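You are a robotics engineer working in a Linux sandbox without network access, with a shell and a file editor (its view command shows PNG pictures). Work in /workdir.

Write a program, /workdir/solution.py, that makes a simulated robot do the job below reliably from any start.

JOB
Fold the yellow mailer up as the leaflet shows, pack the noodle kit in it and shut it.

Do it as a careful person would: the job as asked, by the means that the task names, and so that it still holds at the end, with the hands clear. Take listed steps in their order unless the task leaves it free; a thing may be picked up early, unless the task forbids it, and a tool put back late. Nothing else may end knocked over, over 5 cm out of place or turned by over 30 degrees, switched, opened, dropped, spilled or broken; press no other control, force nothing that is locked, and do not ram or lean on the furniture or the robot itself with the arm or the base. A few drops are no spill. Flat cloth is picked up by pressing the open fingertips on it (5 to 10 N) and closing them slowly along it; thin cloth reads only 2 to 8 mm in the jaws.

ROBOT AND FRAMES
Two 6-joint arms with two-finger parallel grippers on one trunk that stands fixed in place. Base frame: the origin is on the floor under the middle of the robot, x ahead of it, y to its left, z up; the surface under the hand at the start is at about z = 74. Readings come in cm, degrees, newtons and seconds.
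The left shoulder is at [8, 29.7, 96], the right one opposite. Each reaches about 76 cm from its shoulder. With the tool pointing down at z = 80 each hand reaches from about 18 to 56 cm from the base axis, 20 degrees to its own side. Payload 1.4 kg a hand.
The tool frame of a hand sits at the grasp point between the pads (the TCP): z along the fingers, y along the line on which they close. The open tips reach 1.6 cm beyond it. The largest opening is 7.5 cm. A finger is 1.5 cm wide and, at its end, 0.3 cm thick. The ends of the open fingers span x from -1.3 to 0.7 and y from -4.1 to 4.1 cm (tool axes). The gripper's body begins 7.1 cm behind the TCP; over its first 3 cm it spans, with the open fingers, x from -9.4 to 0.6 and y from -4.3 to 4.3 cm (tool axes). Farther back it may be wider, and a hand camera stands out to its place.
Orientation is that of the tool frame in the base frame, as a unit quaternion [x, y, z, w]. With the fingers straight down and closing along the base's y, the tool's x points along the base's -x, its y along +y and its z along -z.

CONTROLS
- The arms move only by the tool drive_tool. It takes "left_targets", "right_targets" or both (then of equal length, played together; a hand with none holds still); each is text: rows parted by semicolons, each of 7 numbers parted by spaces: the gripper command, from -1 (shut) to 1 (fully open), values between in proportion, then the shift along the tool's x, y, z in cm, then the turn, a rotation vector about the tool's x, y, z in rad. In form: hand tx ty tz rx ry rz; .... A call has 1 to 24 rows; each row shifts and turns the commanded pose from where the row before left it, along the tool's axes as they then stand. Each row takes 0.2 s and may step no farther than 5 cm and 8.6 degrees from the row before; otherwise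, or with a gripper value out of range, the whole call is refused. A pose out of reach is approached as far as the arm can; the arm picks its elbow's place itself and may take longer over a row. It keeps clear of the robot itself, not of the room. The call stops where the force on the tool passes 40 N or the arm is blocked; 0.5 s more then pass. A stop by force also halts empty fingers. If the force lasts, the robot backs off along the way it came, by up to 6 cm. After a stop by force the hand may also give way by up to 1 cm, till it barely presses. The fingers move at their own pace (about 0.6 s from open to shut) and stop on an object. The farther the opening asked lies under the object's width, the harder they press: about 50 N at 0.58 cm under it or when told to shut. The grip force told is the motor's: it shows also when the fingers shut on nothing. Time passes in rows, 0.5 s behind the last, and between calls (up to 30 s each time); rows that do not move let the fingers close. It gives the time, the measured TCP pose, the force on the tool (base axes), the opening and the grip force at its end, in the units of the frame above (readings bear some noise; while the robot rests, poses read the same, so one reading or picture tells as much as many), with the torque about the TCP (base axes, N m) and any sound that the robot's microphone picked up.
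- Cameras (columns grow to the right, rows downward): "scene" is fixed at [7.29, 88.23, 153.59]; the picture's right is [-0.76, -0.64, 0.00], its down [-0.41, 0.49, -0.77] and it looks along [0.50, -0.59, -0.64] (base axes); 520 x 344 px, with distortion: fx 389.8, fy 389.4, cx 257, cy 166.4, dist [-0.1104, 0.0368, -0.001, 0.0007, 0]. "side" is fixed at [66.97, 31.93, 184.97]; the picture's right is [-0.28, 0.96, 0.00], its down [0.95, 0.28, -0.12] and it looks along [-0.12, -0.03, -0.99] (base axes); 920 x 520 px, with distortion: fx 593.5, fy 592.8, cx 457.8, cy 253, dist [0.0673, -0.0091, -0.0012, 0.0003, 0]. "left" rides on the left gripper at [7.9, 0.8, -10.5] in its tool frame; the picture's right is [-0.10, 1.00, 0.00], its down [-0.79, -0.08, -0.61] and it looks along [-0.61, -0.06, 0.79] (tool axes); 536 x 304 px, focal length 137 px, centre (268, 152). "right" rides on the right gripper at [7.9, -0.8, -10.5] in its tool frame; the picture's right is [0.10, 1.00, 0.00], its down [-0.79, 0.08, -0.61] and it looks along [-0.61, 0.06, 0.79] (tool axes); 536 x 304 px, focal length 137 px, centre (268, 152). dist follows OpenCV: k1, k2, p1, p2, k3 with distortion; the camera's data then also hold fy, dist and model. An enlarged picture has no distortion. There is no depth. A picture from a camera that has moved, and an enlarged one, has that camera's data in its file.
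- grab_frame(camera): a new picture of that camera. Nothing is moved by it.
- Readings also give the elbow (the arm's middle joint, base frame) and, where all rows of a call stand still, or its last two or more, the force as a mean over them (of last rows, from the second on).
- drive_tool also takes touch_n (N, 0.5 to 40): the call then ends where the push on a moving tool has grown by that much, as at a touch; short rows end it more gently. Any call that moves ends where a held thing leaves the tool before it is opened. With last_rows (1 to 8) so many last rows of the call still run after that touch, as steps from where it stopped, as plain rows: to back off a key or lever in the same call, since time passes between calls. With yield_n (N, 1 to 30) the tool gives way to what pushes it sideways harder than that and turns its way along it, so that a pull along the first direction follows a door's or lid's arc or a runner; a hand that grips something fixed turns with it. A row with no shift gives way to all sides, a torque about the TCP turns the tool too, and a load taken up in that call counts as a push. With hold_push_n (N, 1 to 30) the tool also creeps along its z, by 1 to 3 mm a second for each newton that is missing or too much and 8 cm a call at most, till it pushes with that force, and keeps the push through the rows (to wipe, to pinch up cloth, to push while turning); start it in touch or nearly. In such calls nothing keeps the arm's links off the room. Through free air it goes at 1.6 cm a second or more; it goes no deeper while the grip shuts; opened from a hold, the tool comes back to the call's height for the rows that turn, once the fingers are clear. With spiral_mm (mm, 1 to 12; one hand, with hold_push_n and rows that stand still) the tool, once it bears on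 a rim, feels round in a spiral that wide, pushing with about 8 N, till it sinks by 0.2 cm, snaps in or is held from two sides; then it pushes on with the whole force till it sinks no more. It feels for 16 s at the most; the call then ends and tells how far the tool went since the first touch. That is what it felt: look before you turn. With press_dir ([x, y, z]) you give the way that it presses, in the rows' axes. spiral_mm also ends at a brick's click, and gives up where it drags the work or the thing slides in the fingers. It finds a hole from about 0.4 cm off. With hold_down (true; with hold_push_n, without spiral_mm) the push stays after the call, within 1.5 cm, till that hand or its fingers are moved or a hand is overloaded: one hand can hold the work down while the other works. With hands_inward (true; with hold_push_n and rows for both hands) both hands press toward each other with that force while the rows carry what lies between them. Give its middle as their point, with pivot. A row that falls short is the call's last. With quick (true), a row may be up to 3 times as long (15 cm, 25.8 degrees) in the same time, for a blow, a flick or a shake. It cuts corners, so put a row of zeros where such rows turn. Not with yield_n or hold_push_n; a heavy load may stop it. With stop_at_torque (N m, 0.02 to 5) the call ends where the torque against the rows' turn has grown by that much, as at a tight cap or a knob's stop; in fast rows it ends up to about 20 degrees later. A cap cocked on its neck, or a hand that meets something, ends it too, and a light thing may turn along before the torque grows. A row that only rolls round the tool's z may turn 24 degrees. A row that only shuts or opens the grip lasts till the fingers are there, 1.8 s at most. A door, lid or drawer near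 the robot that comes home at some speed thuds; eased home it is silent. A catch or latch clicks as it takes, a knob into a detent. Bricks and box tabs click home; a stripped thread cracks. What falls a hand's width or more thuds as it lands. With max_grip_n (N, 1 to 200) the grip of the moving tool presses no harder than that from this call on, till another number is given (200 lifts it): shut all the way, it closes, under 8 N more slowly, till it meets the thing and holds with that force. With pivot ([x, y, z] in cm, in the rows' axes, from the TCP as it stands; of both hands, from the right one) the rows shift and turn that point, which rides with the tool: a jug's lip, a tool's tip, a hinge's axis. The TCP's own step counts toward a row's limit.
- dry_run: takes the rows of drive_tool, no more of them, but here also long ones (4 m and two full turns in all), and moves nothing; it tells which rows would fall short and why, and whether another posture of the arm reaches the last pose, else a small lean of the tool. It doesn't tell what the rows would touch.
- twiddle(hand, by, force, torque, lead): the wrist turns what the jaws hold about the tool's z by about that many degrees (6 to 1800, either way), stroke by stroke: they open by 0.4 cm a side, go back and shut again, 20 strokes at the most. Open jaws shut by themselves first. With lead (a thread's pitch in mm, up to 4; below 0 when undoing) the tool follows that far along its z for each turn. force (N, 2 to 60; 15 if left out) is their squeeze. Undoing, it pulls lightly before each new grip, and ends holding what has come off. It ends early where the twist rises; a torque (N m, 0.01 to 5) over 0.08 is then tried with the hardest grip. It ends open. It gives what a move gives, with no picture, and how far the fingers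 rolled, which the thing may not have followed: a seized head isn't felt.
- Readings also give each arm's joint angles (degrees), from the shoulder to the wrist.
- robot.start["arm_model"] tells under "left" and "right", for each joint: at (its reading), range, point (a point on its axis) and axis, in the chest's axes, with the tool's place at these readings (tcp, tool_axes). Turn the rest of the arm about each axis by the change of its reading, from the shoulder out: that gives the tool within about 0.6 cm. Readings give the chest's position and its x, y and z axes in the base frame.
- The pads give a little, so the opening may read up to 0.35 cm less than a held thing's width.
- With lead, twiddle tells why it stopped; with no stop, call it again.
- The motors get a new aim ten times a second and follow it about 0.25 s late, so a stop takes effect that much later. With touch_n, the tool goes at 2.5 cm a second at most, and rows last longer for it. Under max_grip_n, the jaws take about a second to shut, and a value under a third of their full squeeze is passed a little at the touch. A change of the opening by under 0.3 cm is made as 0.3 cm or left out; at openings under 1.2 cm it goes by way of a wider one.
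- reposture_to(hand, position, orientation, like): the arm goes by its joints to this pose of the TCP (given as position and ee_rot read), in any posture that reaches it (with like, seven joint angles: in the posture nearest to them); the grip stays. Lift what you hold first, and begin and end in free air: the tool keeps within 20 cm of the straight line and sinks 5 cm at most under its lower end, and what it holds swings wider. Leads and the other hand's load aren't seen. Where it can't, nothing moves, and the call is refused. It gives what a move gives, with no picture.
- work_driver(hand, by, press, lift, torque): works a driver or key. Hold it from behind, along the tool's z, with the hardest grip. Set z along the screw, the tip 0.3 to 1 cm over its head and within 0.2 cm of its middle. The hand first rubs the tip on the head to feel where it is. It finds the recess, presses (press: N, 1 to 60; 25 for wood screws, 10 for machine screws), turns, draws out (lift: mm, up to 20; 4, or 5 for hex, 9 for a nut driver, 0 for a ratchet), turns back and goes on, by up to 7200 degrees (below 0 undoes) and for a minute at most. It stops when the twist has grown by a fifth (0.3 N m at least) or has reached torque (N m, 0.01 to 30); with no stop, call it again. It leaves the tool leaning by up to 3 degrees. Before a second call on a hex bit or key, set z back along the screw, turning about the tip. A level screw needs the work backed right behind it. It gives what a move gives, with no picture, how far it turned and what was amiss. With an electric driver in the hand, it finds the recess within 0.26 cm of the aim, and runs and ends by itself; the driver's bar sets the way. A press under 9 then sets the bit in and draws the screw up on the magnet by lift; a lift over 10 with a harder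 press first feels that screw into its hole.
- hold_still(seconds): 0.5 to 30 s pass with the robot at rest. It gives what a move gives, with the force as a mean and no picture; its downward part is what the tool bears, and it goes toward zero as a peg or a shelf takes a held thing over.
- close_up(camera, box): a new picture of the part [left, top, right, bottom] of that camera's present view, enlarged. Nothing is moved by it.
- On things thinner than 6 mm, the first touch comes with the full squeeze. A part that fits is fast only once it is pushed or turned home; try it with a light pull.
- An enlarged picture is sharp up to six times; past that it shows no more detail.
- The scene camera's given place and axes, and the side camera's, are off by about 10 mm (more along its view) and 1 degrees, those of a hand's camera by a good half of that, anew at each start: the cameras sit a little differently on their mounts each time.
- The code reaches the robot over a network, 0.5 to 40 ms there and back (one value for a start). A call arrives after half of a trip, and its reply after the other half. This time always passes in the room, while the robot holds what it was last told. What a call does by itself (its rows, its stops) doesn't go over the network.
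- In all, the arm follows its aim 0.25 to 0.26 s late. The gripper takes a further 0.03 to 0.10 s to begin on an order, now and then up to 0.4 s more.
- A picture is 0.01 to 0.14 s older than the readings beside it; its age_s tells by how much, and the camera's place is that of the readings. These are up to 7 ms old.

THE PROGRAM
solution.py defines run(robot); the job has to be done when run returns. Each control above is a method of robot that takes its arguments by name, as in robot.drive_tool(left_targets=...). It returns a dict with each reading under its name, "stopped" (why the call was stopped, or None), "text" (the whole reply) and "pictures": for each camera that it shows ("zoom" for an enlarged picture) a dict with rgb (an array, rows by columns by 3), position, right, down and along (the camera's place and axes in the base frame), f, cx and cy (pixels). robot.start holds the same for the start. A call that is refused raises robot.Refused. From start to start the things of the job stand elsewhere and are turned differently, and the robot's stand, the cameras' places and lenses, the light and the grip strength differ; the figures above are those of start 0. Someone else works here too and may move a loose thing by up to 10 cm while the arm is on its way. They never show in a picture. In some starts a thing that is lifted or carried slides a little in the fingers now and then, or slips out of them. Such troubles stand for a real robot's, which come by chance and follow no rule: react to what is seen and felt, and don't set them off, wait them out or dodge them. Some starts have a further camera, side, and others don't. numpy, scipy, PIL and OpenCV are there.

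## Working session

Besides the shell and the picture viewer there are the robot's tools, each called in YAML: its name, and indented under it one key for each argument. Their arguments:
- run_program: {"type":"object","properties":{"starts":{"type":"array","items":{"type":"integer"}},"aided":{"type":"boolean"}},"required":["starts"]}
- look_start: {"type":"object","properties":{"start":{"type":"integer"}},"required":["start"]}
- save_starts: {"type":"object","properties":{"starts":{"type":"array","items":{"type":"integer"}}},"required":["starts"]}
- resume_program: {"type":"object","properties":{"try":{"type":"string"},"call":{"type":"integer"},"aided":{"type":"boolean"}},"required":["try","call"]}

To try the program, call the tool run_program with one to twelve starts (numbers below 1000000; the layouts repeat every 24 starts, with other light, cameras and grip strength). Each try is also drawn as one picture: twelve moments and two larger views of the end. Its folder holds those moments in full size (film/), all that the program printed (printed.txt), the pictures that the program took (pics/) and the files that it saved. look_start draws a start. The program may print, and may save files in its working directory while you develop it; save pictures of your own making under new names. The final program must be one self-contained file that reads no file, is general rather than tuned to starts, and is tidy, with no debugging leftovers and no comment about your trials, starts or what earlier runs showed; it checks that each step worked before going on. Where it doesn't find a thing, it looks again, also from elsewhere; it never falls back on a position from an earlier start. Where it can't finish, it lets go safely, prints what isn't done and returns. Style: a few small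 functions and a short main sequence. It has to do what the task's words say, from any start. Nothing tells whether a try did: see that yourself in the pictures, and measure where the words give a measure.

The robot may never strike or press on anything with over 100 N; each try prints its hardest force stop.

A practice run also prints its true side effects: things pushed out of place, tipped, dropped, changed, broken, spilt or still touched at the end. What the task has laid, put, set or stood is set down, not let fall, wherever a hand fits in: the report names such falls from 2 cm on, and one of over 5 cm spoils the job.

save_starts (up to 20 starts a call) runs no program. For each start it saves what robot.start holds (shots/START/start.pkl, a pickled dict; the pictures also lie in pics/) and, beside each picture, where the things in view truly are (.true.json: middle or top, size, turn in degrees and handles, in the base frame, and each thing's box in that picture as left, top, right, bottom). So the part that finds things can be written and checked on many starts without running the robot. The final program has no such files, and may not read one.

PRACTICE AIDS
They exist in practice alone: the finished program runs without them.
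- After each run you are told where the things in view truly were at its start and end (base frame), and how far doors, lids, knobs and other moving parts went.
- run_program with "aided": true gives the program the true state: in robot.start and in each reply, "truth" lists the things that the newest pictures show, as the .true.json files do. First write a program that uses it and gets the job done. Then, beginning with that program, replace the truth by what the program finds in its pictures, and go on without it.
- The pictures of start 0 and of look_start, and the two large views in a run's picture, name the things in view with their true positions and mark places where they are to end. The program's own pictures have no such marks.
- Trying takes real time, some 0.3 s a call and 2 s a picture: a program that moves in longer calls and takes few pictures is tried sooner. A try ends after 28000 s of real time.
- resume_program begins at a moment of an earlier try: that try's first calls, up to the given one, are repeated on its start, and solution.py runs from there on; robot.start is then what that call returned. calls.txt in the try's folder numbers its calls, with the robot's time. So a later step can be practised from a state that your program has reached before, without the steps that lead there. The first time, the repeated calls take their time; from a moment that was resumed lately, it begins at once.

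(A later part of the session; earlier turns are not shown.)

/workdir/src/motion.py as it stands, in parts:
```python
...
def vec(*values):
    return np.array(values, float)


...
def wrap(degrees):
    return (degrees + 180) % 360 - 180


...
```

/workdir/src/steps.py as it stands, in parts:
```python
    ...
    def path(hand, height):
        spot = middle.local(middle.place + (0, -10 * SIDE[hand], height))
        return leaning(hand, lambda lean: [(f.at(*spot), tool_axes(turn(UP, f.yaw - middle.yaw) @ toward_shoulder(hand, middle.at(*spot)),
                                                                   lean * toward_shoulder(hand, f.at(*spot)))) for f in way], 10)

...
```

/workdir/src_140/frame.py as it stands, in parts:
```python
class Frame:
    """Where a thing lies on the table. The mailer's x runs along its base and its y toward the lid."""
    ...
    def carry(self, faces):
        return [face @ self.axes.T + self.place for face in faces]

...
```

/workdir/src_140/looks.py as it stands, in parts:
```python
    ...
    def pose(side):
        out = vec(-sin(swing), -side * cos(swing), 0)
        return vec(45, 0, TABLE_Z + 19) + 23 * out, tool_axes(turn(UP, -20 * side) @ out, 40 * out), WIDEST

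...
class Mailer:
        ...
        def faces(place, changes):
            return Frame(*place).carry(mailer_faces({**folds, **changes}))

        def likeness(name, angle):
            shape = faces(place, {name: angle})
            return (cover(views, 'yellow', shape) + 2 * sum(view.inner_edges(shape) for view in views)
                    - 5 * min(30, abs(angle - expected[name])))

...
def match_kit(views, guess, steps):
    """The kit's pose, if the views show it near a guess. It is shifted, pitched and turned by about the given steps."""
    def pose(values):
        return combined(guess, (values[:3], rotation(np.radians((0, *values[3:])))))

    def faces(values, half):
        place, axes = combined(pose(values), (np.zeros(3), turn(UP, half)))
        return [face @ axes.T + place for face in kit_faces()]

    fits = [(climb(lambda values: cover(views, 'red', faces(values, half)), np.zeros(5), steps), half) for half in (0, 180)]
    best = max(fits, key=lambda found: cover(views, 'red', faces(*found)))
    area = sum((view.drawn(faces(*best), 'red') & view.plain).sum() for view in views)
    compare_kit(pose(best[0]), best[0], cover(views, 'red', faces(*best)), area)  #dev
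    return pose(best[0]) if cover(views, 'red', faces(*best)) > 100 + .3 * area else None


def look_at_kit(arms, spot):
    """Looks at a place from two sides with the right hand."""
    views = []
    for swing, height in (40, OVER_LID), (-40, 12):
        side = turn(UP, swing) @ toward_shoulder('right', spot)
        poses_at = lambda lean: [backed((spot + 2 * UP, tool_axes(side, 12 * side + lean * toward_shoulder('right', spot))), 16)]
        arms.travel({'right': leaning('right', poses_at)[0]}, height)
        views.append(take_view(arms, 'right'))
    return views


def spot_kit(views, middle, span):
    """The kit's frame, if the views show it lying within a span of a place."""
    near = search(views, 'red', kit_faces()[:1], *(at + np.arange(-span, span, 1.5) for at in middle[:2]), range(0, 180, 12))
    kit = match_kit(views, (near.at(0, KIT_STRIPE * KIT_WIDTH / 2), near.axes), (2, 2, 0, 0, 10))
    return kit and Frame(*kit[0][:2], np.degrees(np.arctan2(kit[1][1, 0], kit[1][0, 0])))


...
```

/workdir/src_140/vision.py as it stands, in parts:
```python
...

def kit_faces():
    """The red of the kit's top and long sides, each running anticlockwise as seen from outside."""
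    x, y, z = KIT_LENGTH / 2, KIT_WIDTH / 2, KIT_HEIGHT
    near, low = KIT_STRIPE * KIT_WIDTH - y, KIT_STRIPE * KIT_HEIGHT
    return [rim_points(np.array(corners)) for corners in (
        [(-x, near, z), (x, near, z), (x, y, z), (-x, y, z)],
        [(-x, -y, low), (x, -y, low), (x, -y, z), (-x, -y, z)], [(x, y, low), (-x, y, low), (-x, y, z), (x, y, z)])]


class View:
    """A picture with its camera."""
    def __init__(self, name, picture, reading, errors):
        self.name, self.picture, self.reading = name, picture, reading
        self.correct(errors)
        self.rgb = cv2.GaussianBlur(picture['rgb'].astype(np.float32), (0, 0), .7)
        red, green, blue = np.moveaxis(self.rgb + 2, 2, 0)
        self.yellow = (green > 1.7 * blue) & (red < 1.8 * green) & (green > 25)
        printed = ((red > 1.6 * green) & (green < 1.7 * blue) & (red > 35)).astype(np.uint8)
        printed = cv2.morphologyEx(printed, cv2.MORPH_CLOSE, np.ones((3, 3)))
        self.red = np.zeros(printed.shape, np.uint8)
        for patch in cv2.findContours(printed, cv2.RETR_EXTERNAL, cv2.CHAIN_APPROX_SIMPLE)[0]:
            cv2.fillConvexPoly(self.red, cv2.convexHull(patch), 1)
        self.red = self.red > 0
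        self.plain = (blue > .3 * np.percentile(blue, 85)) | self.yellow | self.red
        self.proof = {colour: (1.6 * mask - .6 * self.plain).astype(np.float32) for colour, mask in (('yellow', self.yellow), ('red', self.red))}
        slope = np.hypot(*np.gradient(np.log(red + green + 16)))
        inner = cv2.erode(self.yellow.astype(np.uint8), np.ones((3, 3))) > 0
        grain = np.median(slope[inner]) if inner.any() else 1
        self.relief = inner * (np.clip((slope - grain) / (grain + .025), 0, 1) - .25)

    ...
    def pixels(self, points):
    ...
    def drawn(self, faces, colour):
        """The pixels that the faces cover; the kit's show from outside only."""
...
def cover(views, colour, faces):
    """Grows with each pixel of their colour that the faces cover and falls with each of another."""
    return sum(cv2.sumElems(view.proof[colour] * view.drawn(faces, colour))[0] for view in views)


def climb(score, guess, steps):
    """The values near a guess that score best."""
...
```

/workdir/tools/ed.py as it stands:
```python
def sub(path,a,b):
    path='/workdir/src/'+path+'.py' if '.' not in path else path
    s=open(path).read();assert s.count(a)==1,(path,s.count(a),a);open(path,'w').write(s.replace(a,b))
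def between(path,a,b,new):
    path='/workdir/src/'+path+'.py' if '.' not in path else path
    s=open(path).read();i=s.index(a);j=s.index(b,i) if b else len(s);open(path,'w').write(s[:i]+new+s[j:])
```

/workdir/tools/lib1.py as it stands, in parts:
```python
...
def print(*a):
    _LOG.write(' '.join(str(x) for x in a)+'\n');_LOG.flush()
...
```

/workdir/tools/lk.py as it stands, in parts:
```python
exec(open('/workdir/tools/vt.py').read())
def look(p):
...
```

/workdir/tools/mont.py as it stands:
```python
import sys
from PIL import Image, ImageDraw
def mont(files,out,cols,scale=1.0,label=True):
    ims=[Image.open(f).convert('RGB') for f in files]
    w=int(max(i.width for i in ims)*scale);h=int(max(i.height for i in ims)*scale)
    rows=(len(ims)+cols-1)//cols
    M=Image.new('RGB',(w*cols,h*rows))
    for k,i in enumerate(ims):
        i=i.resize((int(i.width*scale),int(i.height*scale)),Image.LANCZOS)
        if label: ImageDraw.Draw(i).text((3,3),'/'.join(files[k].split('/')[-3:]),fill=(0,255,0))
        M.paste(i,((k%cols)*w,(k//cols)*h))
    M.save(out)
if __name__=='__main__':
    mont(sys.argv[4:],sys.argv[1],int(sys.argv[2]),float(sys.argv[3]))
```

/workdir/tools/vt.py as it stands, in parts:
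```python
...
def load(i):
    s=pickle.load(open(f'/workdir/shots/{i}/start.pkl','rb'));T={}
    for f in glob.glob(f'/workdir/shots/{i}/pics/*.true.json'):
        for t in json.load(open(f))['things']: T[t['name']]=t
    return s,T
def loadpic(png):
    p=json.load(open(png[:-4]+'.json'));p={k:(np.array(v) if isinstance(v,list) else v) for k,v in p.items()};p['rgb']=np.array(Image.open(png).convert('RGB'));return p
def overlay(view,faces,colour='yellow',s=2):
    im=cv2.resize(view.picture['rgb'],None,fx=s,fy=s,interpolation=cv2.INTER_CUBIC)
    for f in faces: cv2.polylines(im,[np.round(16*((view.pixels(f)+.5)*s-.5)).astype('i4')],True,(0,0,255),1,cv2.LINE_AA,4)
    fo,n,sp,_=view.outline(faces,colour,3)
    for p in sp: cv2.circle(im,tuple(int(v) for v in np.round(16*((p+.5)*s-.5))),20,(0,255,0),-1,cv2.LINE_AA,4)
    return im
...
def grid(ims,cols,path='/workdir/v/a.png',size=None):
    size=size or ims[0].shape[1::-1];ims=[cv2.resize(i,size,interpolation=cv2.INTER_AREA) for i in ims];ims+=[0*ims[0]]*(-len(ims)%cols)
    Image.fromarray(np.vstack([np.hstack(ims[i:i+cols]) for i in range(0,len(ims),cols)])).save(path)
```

View /workdir/v/a.png

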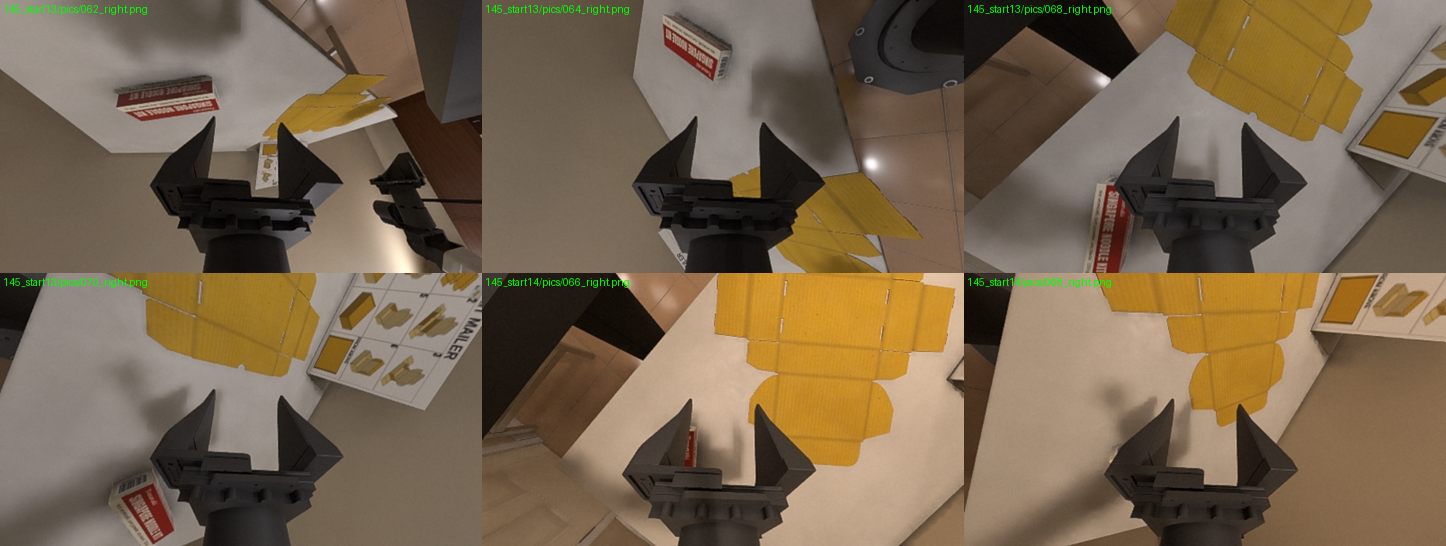

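```bash
cd /workdir; cat runs/145_start13/pics/097_right.json; echo; ls runs/145_start13/pics | grep png | sed -n 34,52p | tr '\n' ' '; echo; sed -n 58,72p runs/145_start13/calls.txt | cut -c1-60 | tr '\n' ';'; echo; ls runs/145_start14/pics | grep png | sed -n 34,44p | tr '\n' ' '; cat tools/vt.py | head -20
```

```text
{"position": [49.71, -17.84, 98.17], "right": [0.5417, 0.8272, 0.1496], "down": [0.3416, -0.3791, 0.86], "along": [0.7681, -0.4147, -0.4879], "f": 137.2, "cx": 268.0, "cy": 152.0, "age_s": 0.036}
084_right.png 087_right.png 094_right.png 097_right.png 099_right.png 102_right.png 104_right.png 107_right.png 109_right.png 111_right.png 115_side.png 120_right.png 122_right.png 125_scene.png 126_left.png 127_right.png 139_side.png 143_scene.png 144_left.png 
58 115.5 s drive_tool;59 115.5 s grab_frame;60 136.4 s drive_tool;61 140.7 s drive_tool;62 140.8 s grab_frame;63 145.3 s drive_tool;64 145.4 s grab_frame;65 150.1 s drive_tool;66 150.1 s grab_frame;67 154.7 s drive_tool;68 154.7 s grab_frame;69 157.2 s drive_tool;70 159.0 s drive_tool;71 165.8 s drive_tool;72 171.2 s drive_tool;
084_side.png 089_right.png 091_right.png 095_scene.png 096_left.png 097_right.png 112_side.png 116_scene.png 117_left.png 118_right.png 130_side.png import pickle,json,glob,time,sys
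exec(''.join(open('/workdir/src/%s.py'%n).read() for n in ('motion','frame','vision')))
from PIL import Image
np.set_printoptions(precision=2,suppress=True,linewidth=200)
def load(i):
    s=pickle.load(open(f'/workdir/shots/{i}/start.pkl','rb'));T={}
    for f in glob.glob(f'/workdir/shots/{i}/pics/*.true.json'):
        for t in json.load(open(f))['things']: T[t['name']]=t
    return s,T
def loadpic(png):
    p=json.load(open(png[:-4]+'.json'));p={k:(np.array(v) if isinstance(v,list) else v) for k,v in p.items()};p['rgb']=np.array(Image.open(png).convert('RGB'));return p
def overlay(view,faces,colour='yellow',s=2):
    im=cv2.resize(view.picture['rgb'],None,fx=s,fy=s,interpolation=cv2.INTER_CUBIC)
    for f in faces: cv2.polylines(im,[np.round(16*((view.pixels(f)+.5)*s-.5)).astype('i4')],True,(0,0,255),1,cv2.LINE_AA,4)
    fo,n,sp,_=view.outline(faces,colour,3)
    for p in sp: cv2.circle(im,tuple(int(v) for v in np.round(16*((p+.5)*s-.5))),20,(0,255,0),-1,cv2.LINE_AA,4)
    return im
_d=pickle.load(open('/workdir/runs/090_start10/data.pkl','rb'))[0];MOUNT={}
for h,pose,_,p in _d:
    if _ is not None: MOUNT[h]=((p['position']-pose[0])@pose[1],pose[1].T@np.stack([p[k] for k in('right','down','along')],1))
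```

```bash
cd /workdir; tail -8 tools/vt.py; cat > tools/kt.py <<'E'
exec(open('/workdir/tools/vt.py').read())
exec(open('/workdir/src/looks.py').read())
import os
def compare_kit(pose,v,score,area): print('   kit',pose[0].round(1),round(np.degrees(np.arctan2(pose[1][1,0],pose[1][0,0]))),'%d/%d'%(score,area))
def errs(run): return pickle.load(open(sorted(glob.glob(f'/workdir/runs/{run}/cp*.pkl'),key=lambda p:int(p.split('cp')[-1][:-4]))[0],'rb'))[0]
def handview(run,n,h='right'):
    p=loadpic(f'/workdir/runs/{run}/pics/{n:03d}_{h}.png');A=np.stack([p[k] for k in('right','down','along')],1)
    axes=Rotation.from_matrix(A@MOUNT[h][1].T).as_matrix();tip=p['position']-axes@MOUNT[h][0]
    return View(h,p,(tip,axes),errs(run)[h])
def show(views,faces,out='/workdir/v/a.png'):
    ims=[]
    for v in views:
        im=cv2.resize(v.picture['rgb'],None,fx=3,fy=3,interpolation=cv2.INTER_CUBIC)
        for f in faces: cv2.polylines(im,[np.round(16*((v.pixels(f)+.5)*3-.5)).astype('i4')],True,(0,255,255),1,cv2.LINE_AA,4)
        c=(np.concatenate([v.pixels(f) for f in faces]).mean(0)*3).astype(int);m=cv2.resize((255*v.red).astype('u1'),None,fx=3,fy=3)
        M=np.float32([[1,0,220-c[0]],[0,1,160-c[1]]]);ims.append(np.vstack([cv2.warpAffine(im,M,(440,320)),cv2.warpAffine(np.dstack([m]*3),M,(440,320))[::2].repeat(1,0)]))
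    Image.fromarray(np.hstack(ims)).save(out)
E
cat > /tmp/t2.py <<'E'
exec(open('/workdir/tools/kt.py').read())
V=[handview('145_start13',n) for n in (94,97,99,102)]
spot_kit(V[:2],(50,-15),15);spot_kit(V[2:],(43,-21.6),15)
show(V,Frame(43,-21.6,-56).carry(kit_faces()))
E
python3 /tmp/t2.py
```

```text
def view_of(png,errors=None):
    name=png[:-4].split('_')[-1];p=loadpic(png);rd=None
    if name in HANDS:
        A=Rotation.from_matrix(np.stack([p[k] for k in('right','down','along')],1)@MOUNT[name][1].T).as_matrix();rd=(p['position']-A@MOUNT[name][0],A)
    return View(name,p,rd,np.zeros(15) if errors is None else errors[name])
def grid(ims,cols,path='/workdir/v/a.png',size=None):
    size=size or ims[0].shape[1::-1];ims=[cv2.resize(i,size,interpolation=cv2.INTER_AREA) for i in ims];ims+=[0*ims[0]]*(-len(ims)%cols)
    Image.fromarray(np.vstack([np.hstack(ims[i:i+cols]) for i in range(0,len(ims),cols)])).save(path)
   kit [ 41.8 -19.8  74. ] 125 3463/4217
   kit [ 42.3 -23.1  74. ] 125 2828/4995
```

View /workdir/v/a.png

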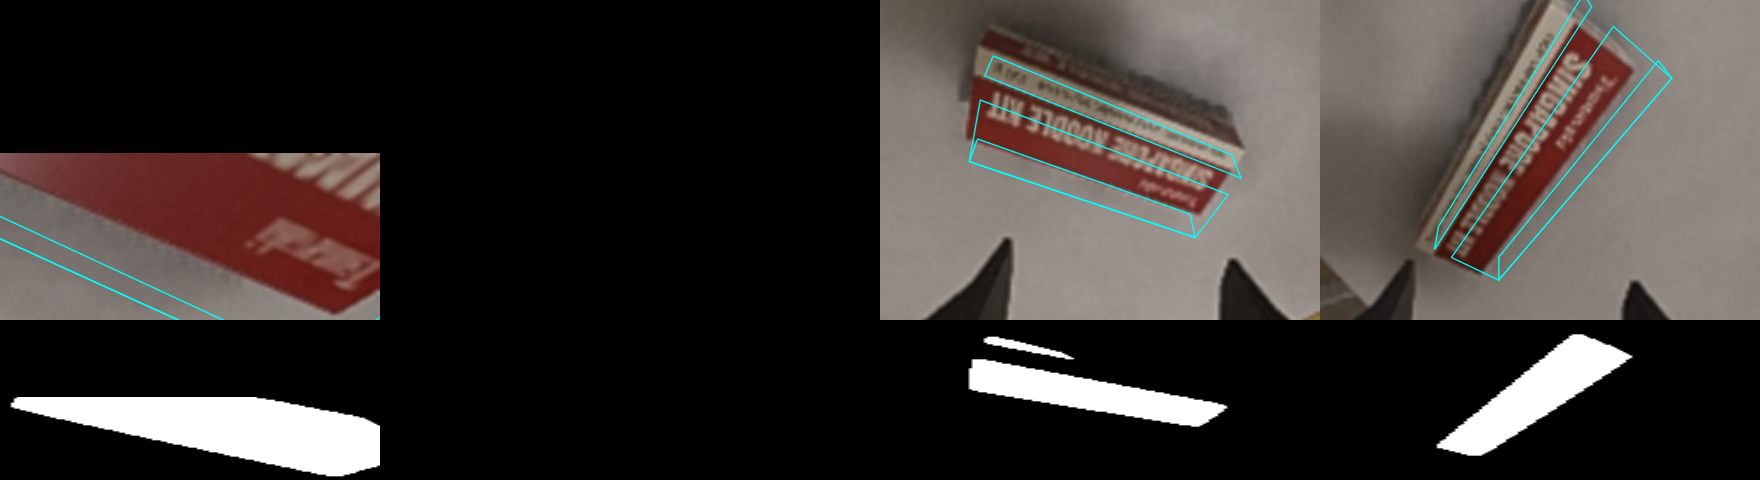

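```bash
cd /workdir; cat > /tmp/t2.py <<'E'
exec(open('/workdir/tools/kt.py').read())
V=[handview('145_start13',n) for n in (84,87)];W=[handview('145_start14',n) for n in (77,80)]
spot_kit(V,(43,-21.6),15);spot_kit(W,(50,-15),15)
show(V,Frame(43,-21.6,-56).carry(kit_faces()),'/tmp/a.png');show(W,Frame(44.3,-13.4,-52).carry(kit_faces()),'/tmp/b.png')
Image.fromarray(np.hstack([np.array(Image.open(p)) for p in('/tmp/a.png','/tmp/b.png')])).save('/workdir/v/a.png')
E
python3 /tmp/t2.py
```

```text
   kit [ 43.2 -21.7  74. ] 124 2778/4918
   kit [ 45.9 -12.3  74. ] 127 4385/6075
```

View /workdir/v/a.png

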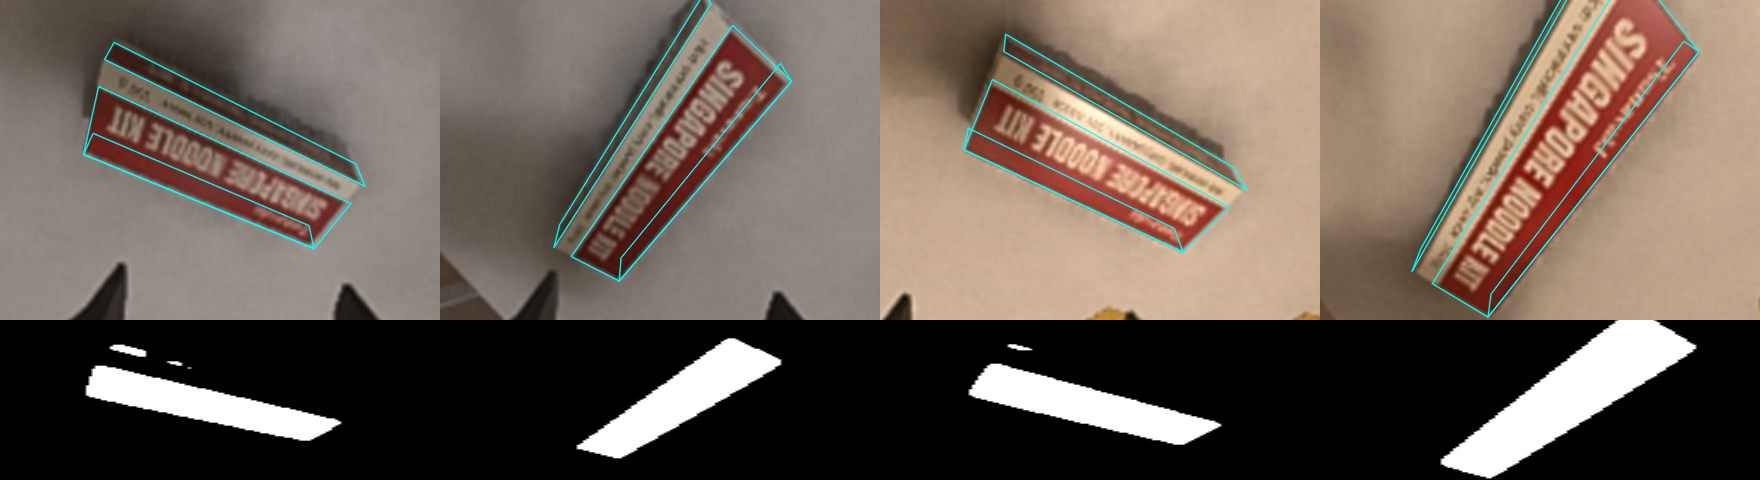

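```bash
cd /workdir; cat >> tools/kt.py <<'E'
def kitset(pattern):
    out=[]
    for d in sorted(glob.glob(f'/workdir/runs/{pattern}')):
        run=d.split('/')[-1];grabs=[int(l.split()[0]) for l in open(d+'/calls.txt') if l[0].isdigit() and 'grab_frame' in l]
        pics=sorted([p for p in os.listdir(d+'/pics') if p.endswith('.png') and not p.startswith('000')],key=lambda p:int(p.split('_')[0]))
        if len(pics)!=len(grabs): print(run,len(pics),len(grabs));continue
        at=dict(zip(grabs,pics))
        for m in re.finditer(r'#(\d+) KIT \[(.*?)\] (-?\d+) fit \[(.*?)\] score (-?\d+)/(\d+) err \[(.*?)\] (-?\d+) tilt (\d+)',open(d+'/log.txt').read()):
            n=int(m[1]);c=vec(*map(float,m[2].split()));e=vec(*map(float,m[7].split()));two=[g for g in grabs if g<=n][-2:]
            if c[2]==75.9 and m[9]=='0' and int(m[6])>1500 and all('right' in at[g] for g in two) and two[1]-two[0]<4:
                out.append((run,[int(at[g].split('_')[0]) for g in two],c-e,int(m[3])-int(m[8]),e))
    return out
E
python3 - <<'E'
import sys;sys.path.insert(0,'tools')
from ed import *
sub('vision','''def kit_faces():
    """The red of the kit's top and long sides, each running anticlockwise as seen from outside."""''','''def kit_faces():
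    """The red of the kit's top and long sides and the pale stripe on its top, each running anticlockwise as seen from outside."""''')
sub('vision','''[(x, y, low), (-x, y, low), (-x, y, z), (x, y, z)])]''','''[(x, y, low), (-x, y, low), (-x, y, z), (x, y, z)],
        [(-x, -y, z), (x, -y, z), (x, near, z), (-x, near, z)])]''')
between('vision','        self.plain = ','        slope =','''        light = blue / np.percentile(blue, 85)
        self.plain = (light > .3) | self.yellow | self.red
        pale = np.clip(2.5 * light - .8, 0, 1) * ~(self.yellow | self.red)
        proof = {'yellow': 1.6 * self.yellow - .6 * self.plain, 'red': self.red - .6 * (pale + self.yellow), 'pale': 1.2 * pale - .6}
        self.proof = {colour: image.astype(np.float32) for colour, image in proof.items()}
''')
between('looks','    fits = [(climb','def look_at_kit','''    def likeness(values, half):
        *red, stripe = faces(values, half)
        return cover(views, 'red', red) + cover(views, 'pale', [stripe])

    fits = [(climb(partial(likeness, half=half), np.zeros(5), steps), half) for half in (0, 180)]
    values, half = max(fits, key=lambda found: likeness(*found))
    top = faces(values, half)[:1]
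    area = sum((view.drawn(top, 'red') & view.plain).sum() for view in views)
    compare_kit(pose(values), values, cover(views, 'red', top), area, abs(likeness(*fits[0]) - likeness(*fits[1])))  #dev
    return pose(values) if cover(views, 'red', top) > 100 + .5 * area else None


''')
sub('dev','def compare_kit(pose,v,score,area):','def compare_kit(pose,v,score,area,margin):')
E
sed -i 's/^def compare_kit(pose,v,score,area): .*/def compare_kit(pose,v,score,area,margin): LASTK[:]=score,area,margin\nLASTK=[]/' tools/kt.py
cat > /tmp/t3.py <<'E'
exec(open('/workdir/tools/kt.py').read())
from multiprocessing import Pool
def one(a):
    run,ns,c,yaw,e=a;k=spot_kit([handview(run,n) for n in ns],c+(2,-3,0),15)
    return run,ns,e[:2],None if k is None else (k.place-c)[:2].round(1),None if k is None else round(wrap(2*(k.yaw-yaw))/2),'%d/%d m%d'%tuple(LASTK)
S=kitset('14[05]_*')+kitset('136_*');print(len(S))
with Pool(4) as p: R=p.map(one,S)
for r in R:
    if r[3] is None or np.abs(r[3]).max()>.55 or np.abs(r[2]).max()>.8 or int(r[5].split('m')[1])<500: print(*r)
print(np.percentile([eval(r[5].split()[0]) for r in R],[0,5,50]))
E
nproc; time python3 /tmp/t3.py
```

```text
2
87
140_start1 [88, 91] [ 0.2 -0.4] [ 0.2 -0.5] 0 2939/3715 m98
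140_start1 [480, 482] [ 0.2 -0.2] [ 0.1 -0.2] 0 3076/3697 m198
140_start12 [77, 80] [0.4 0.2] [-1.4  0.9] 0 3676/4789 m91
140_start12 [89, 91] [ 0.3 -0.1] [ 0.3 -0.2] -1 2877/3451 m275
140_start12 [533, 535] [ 0.2 -0. ] [ 0.2 -0. ] -1 2955/3487 m192
140_start3 [76, 79] [-0.5  0.3] [-0.2 -0.3] 2 1811/2530 m409
140_start6 [77, 80] [-1.3  0.3] [0.2 0.1] 0 5956/8337 m118
140_start6 [94, 96] [ 0.3 -0.3] [ 0.2 -0.4] -1 2913/3578 m221
140_start9 [94, 96] [ 0.5 -0. ] [ 0.5 -0.1] 0 1581/1877 m154
140_start9 [100, 102] [ 0.7 -0.1] [ 0.6 -0.1] 1 2357/2665 m219
140_start9 [106, 108] [-0.2  0.2] [-0.3  0.1] 0 1491/1803 m360
140_start9 [110, 113] [ 0.4 -0.1] [ 0.3 -0. ] 1 2241/2552 m279
140_start9 [129, 131] [ 0.4 -0.1] [ 0.4 -0.1] -1 2579/3024 m272
140_start9 [139, 142] [ 0.6 -0.2] [ 0.6 -0.2] 0 2818/3268 m207
140_start9 [576, 578] [ 0.5 -0. ] [ 0.5 -0. ] 0 2916/3291 m332
145_start13 [84, 87] [1.9 1.1] [ 0.1 -0.2] 0 3261/4012 m431
145_start13 [94, 97] [ 0.2 -0. ] [1.6 0.5] 0 3410/4374 m2037
145_start13 [104, 107] [ 0.3 -0. ] None None 3882/7569 m614
145_start13 [120, 122] [ 0.3 -0.1] [ 0.2 -0.1] 0 3047/3556 m192
145_start13 [508, 510] [ 0.3 -0. ] [ 0.2 -0.1] -1 2968/3530 m234
145_start14 [77, 80] [1.7 1.2] [0.1 0.1] 0 4783/5445 m443
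145_start15 [94, 96] [ 0.3 -0.1] [ 0.2 -0.2] 0 3291/4069 m161
145_start15 [552, 554] [0.3 0. ] [0.2 0. ] 0 3433/4059 m176
145_start16 [77, 80] [ 0.2 -0.3] [ 0.2 -0.2] 1 1900/2091 m105
145_start17 [95, 97] [ 0.2 -0.2] [ 0.1 -0.2] 0 3463/4004 m195
145_start17 [503, 505] [ 0.1 -0.2] [ 0.1 -0.2] 0 3558/4107 m221
145_start18 [88, 91] [ 0.  -0.4] [ 0.  -0.5] 0 3106/3815 m223
145_start24 [133, 135] [1.3 0.8] None None 1039/2026 m607
145_start24 [137, 140] [0.7 1.3] [0.5 1.3] 8 2486/3568 m475
145_start31 [91, 93] [ 0.2 -0.3] [ 0.2 -0.2] -1 3065/3635 m188
145_start31 [569, 571] [0.2 0.1] [0.2 0. ] -1 3367/3773 m253
145_start31 [614, 616] [-1.4  0.8] [0.1 0.1] 0 2159/2390 m523
136_start4 [94, 97] [0.3 1.7] [ 0.5 -0.1] 0 3384/4075 m180
136_start4 [538, 540] [0.5 0.1] [ 0.4 -0. ] -1 3153/3770 m169
136_start7 [97, 99] [ 0.1 -0.3] [ 0.1 -0.4] -1 3358/4180 m240
[0.51 0.66 0.85]
real	0m47.574s
user	1m2.983s
sys	0m0.987s
```

```bash
cd /workdir; python3 - <<'E'
import sys;sys.path.insert(0,'tools')
from ed import *
between('vision','        light = ','        inner =','''        light, slope = blue / np.percentile(blue, 85), np.hypot(*np.gradient(np.log(red + green + 16)))
        self.plain = (light > .3) | self.yellow | self.red
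        pale = np.clip(2.5 * light - .8, 0, 1) * ~(self.yellow | self.red)
        lettered = cv2.blur(pale * np.clip(slope / .04, 0, 1), (3, 3))
        proof = {'yellow': 1.6 * self.yellow - .6 * self.plain, 'red': self.red - .6 * (pale + self.yellow), 'stripe': 2 * lettered - .5}
        self.proof = {colour: image.astype(np.float32) for colour, image in proof.items()}
''')
sub('looks',"cover(views, 'pale', [stripe])","cover(views, 'stripe', [stripe])")
E
sed -i 's/<500/<250/' /tmp/t3.py; python3 /tmp/t3.py
```

```text
87
140_start6 [77, 80] [-1.3  0.3] [0.2 0.3] 0 5892/8357 m2372
140_start9 [100, 102] [ 0.7 -0.1] [ 0.6 -0.2] -1 2300/2655 m850
145_start13 [84, 87] [1.9 1.1] [-0.  -0.1] 0 3248/4030 m1782
145_start13 [94, 97] [ 0.2 -0. ] [1.4 0.8] 0 3473/4242 m42
145_start13 [104, 107] [ 0.3 -0. ] None None 3881/7569 m1904
145_start14 [77, 80] [1.7 1.2] [0.1 0. ] 1 4778/5457 m2249
145_start24 [133, 135] [1.3 0.8] [0.5 0.6] 3 1966/2378 m375
145_start24 [137, 140] [0.7 1.3] [0.4 0.7] 5 2786/3671 m184
145_start31 [614, 616] [-1.4  0.8] [0.1 0. ] 1 2133/2383 m899
136_start4 [94, 97] [0.3 1.7] [ 0.2 -0.2] 0 3282/4197 m1046
[0.51 0.69 0.85]
```

```bash
cd /workdir; cat > /tmp/t2.py <<'E'
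exec(open('/workdir/tools/kt.py').read())
V=[handview('145_start13',n) for n in (94,97,104,107)]
k=spot_kit(V[:2],(44,-26),15);print(k.place,k.yaw)
F=Frame(42.1,-23,-55).carry(kit_faces())
grid([np.vstack([overlay(v,F,'red',1),np.dstack([(np.clip(v.proof['red']+.6,0,1.6)*159).astype('u1')]*3)]) for v in V],4,size=(402,456))
E
python3 /tmp/t2.py
```

```text
[ 43.25 -21.91  74.  ] 125.29855723267667
```

View /workdir/v/a.png

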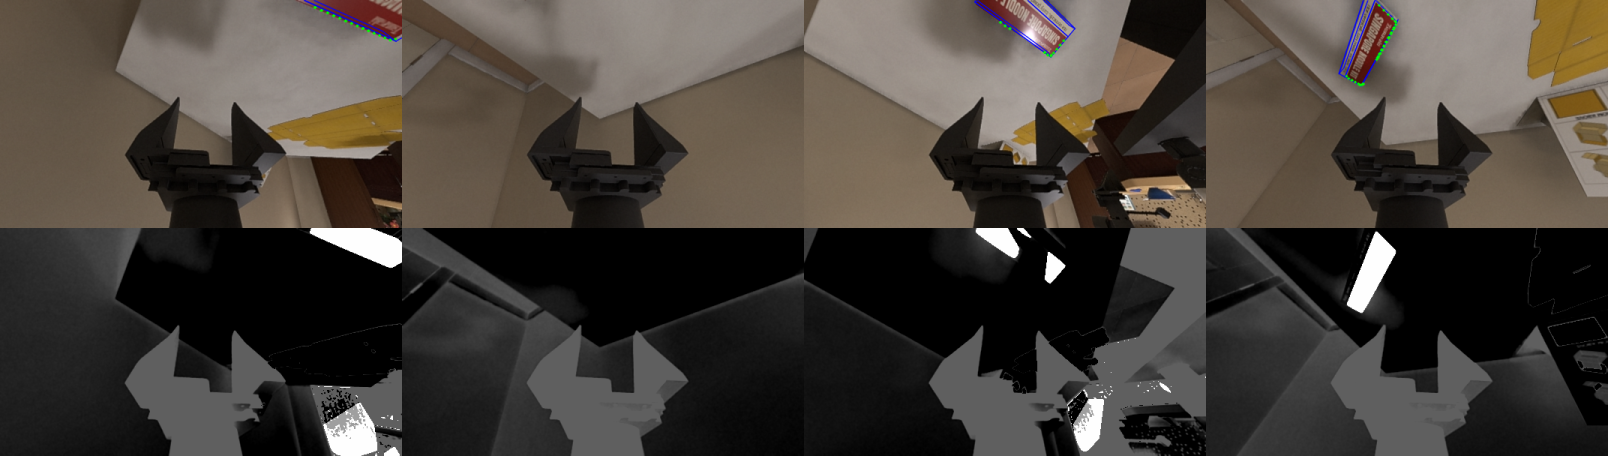

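```bash
cd /workdir; sed -i 's/> 100 + .5 \* area/> 100 + .35 * area/' src/looks.py; cat > tools/pics.py <<'E'
import sys,os
sys.path.insert(0,'/workdir/tools')
from mont import mont
run=sys.argv[1];d='/workdir/runs/'+run;calls=[l.split() for l in open(d+'/calls.txt') if l[0].isdigit()]
pics=sorted([p for p in os.listdir(d+'/pics') if p.endswith('.png') and not p.startswith('000')],key=lambda p:int(p.split('_')[0]))
grabs=[int(c[0]) for c in calls if 'grab_frame' in c][-len(pics):];off=int(calls[0][0])-1
at=dict(zip(grabs,pics));want=[int(a) for a in sys.argv[4:]]
print({w:at.get(w) for w in want})
mont([d+'/pics/'+at[w] for w in want if w in at],'/workdir/v/a.png',int(sys.argv[2]),float(sys.argv[3]))
E
python3 tools/pics.py 145_start31 3 0.62 533 535 536 538 540 542; grep -E 'KIT.*8[34]\.' runs/14[05]_start*/log.txt | cut -c9-130 | head -40
```

```text
{533: '574_side.png', 535: '576_scene.png', 536: '577_left.png', 538: '579_right.png', 540: '581_right.png', 542: '583_side.png'}
_start1/log.txt:#454 KIT [41.1  0.2 84.1] -90 fit [-0.5  0.  -0.2  1.4  0. ] score 2615/4416 err [0.  0.4 1.4] 1 tilt 12
_start10/log.txt:#565 KIT [ 40.3 -23.2  83.2] -90 fit [-0.3  0.  -0.4  0.4  0. ] score 2327/4201 err [ 0.2 -0.2  0. ] 0 ti
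_start10/log.txt:#567 KIT [40.6 -0.3 84. ] -90 fit [-0.1  0.   0.   0.2  0. ] score 4079/4169 err [0.4 0.1 0. ] 0 tilt 8
_start12/log.txt:#502 KIT [ 40.8 -23.2  83.1] -90 fit [-0.1  0.  -0.5 -0.2  0. ] score 2917/3167 err [-0.1  0.4 -0.4] 0 ti
_start12/log.txt:#504 KIT [40.5  0.2 84.2] -90 fit [-0.2  0.   0.2  1.7  0. ] score 3139/3319 err [ 0.   0.5 -0.1] 0 tilt 
_start3/log.txt:#505 KIT [ 41.3 -23.5  83.1] -90 fit [ 0.5  0.  -0.4 -1.   0. ] score 1922/5031 err [-0.  -0.4 -0.3] -1 ti
_start3/log.txt:#507 KIT [41.1  0.6 83.9] -90 fit [ 0.   0.  -0.   0.1  0. ] score 2456/5093 err [ 0.  -0.1 -0.3] -1 tilt 
_start8/log.txt:#493 KIT [ 42.4 -22.8  83.7] -88 fit [0.2 0.  0.1 0.4 0. ] score 4350/4536 err [-0.  0.  0.] 0 tilt 1
_start8/log.txt:#495 KIT [41.6  0.8 84. ] -88 fit [-0.   0.   0.1  0.4  0. ] score 4353/4597 err [0.1 0.2 0.1] 0 tilt 7
_start9/log.txt:#543 KIT [ 41.7 -22.2  83.5] -90 fit [-1.   0.  -0.   3.6  0. ] score 1888/2673 err [ 0.1  0.9 -0. ] -1 ti
_start9/log.txt:#545 KIT [41.8  0.2 84.9] -90 fit [ 0.1  0.   0.1 -0.1  0. ] score 2566/2730 err [ 0.1  0.9 -0.1] 0 tilt 9
_start13/log.txt:#479 KIT [41.6  2.9 83.8] -90 fit [-2.2  0.  -0.8  4.5  0. ] score 2480/4258 err [-0.   0.9  1.4] 1 tilt 
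_start14/log.txt:#566 KIT [ 40.8 -22.7  83.3] -89 fit [-0.2  0.  -0.1  0.7  0. ] score 5184/5625 err [ 0.1  0.1 -0.2] 1 ti
_start14/log.txt:#568 KIT [38.9  0.9 84.8] -98 fit [-0.  0.  0.  0.  0.] score 4418/5551 err [ 0.1  0.2 -0.1] 1 tilt 10
_start15/log.txt:#520 KIT [ 40.7 -22.6  83.1] -90 fit [-0.5  0.  -0.4  3.3  0. ] score 2374/5066 err [ 0.   0.5 -0.1] 0 ti
_start15/log.txt:#522 KIT [40.8  0.4 83.8] -89 fit [ 0.1  0.  -0.2 -1.2  0. ] score 4606/4899 err [-0.1  0.6 -0.2] 1 tilt 
_start16/log.txt:#527 KIT [ 41.6 -22.7  83.3] -89 fit [-0.5  0.  -0.2  3.   0. ] score 2634/3211 err [ 0.1 -0.1  0.3] 1 ti
_start16/log.txt:#529 KIT [41.5  0.5 83.8] -89 fit [-0.1  0.  -0.2 -0.7  0. ] score 2619/2986 err [0.2 0.  0.3] 1 tilt 8
_start17/log.txt:#472 KIT [ 41.9 -22.9  83. ] -89 fit [ 0.1  0.  -0.5  0.1  0. ] score 2895/5361 err [-0.1  0.3 -0.3] 0 ti
_start17/log.txt:#474 KIT [41.7  0.6 84.1] -89 fit [-0.1  0.   0.1  0.9  0. ] score 5385/5475 err [ 0.2  0.4 -0. ] 0 tilt 
_start19/log.txt:#537 KIT [ 41.1 -23.6  83.2] -90 fit [ 0.1  0.  -0.2 -0.1  0. ] score 1633/2923 err [-0.   0.1 -0.3] 0 ti
_start19/log.txt:#539 KIT [41.3 -0.6 84.3] -90 fit [0.1 0.  0.1 0.6 0. ] score 2845/3102 err [ 0.1  0.  -0. ] 0 tilt 8
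_start24/log.txt:#603 KIT [ 40.6 -23.1  83.5] -90 fit [ 0.2  0.  -0.1  0.5  0. ] score 2894/5501 err [-0.2 -0.   0. ] 1 ti
_start24/log.txt:#605 KIT [41.1  0.4 83.8] -90 fit [-0.   0.  -0.1 -0.3  0. ] score 4655/5376 err [-0.1  0.1  0.2] 0 tilt 
_start31/log.txt:#538 KIT [ 42.4 -22.3  84. ] -89 fit [  0.6   0.    0.6 -16.    0. ] score 0/0 err [ 0.  -4.1  2.4] 0 til
_start31/log.txt:#540 KIT [37.6  3.1 84.3] -115 fit [  0.6   0.    0.6 -16.    0. ] score 0/0 err [-1.9 -3.5  2.9] 1 tilt 
_start31/log.txt:#587 KIT [23.6 10.4 84.2] -142 fit [ 0.6  0.  -0.2  0.3  0. ] score 4584/5505 err [-0.6  0.3  0.1] -3 til
_start31/log.txt:#589 KIT [38.2 27.1 83. ] -164 fit [-0.6  0.  -0.1  1.5  0. ] score 5582/6034 err [0.9 0.2 0.4] -5 tilt 1
_start5/log.txt:#479 KIT [ 40.2 -22.8  83.2] -92 fit [-0.5  0.  -0.2  1.7  0. ] score 4631/4929 err [0.1 0.2 0.1] 0 tilt 2
_start5/log.txt:#481 KIT [41.  -0.  83.7] -91 fit [ 0.3  0.  -0.1 -1.5  0. ] score 4642/4907 err [0.1 0.2 0.1] 1 tilt 9
```

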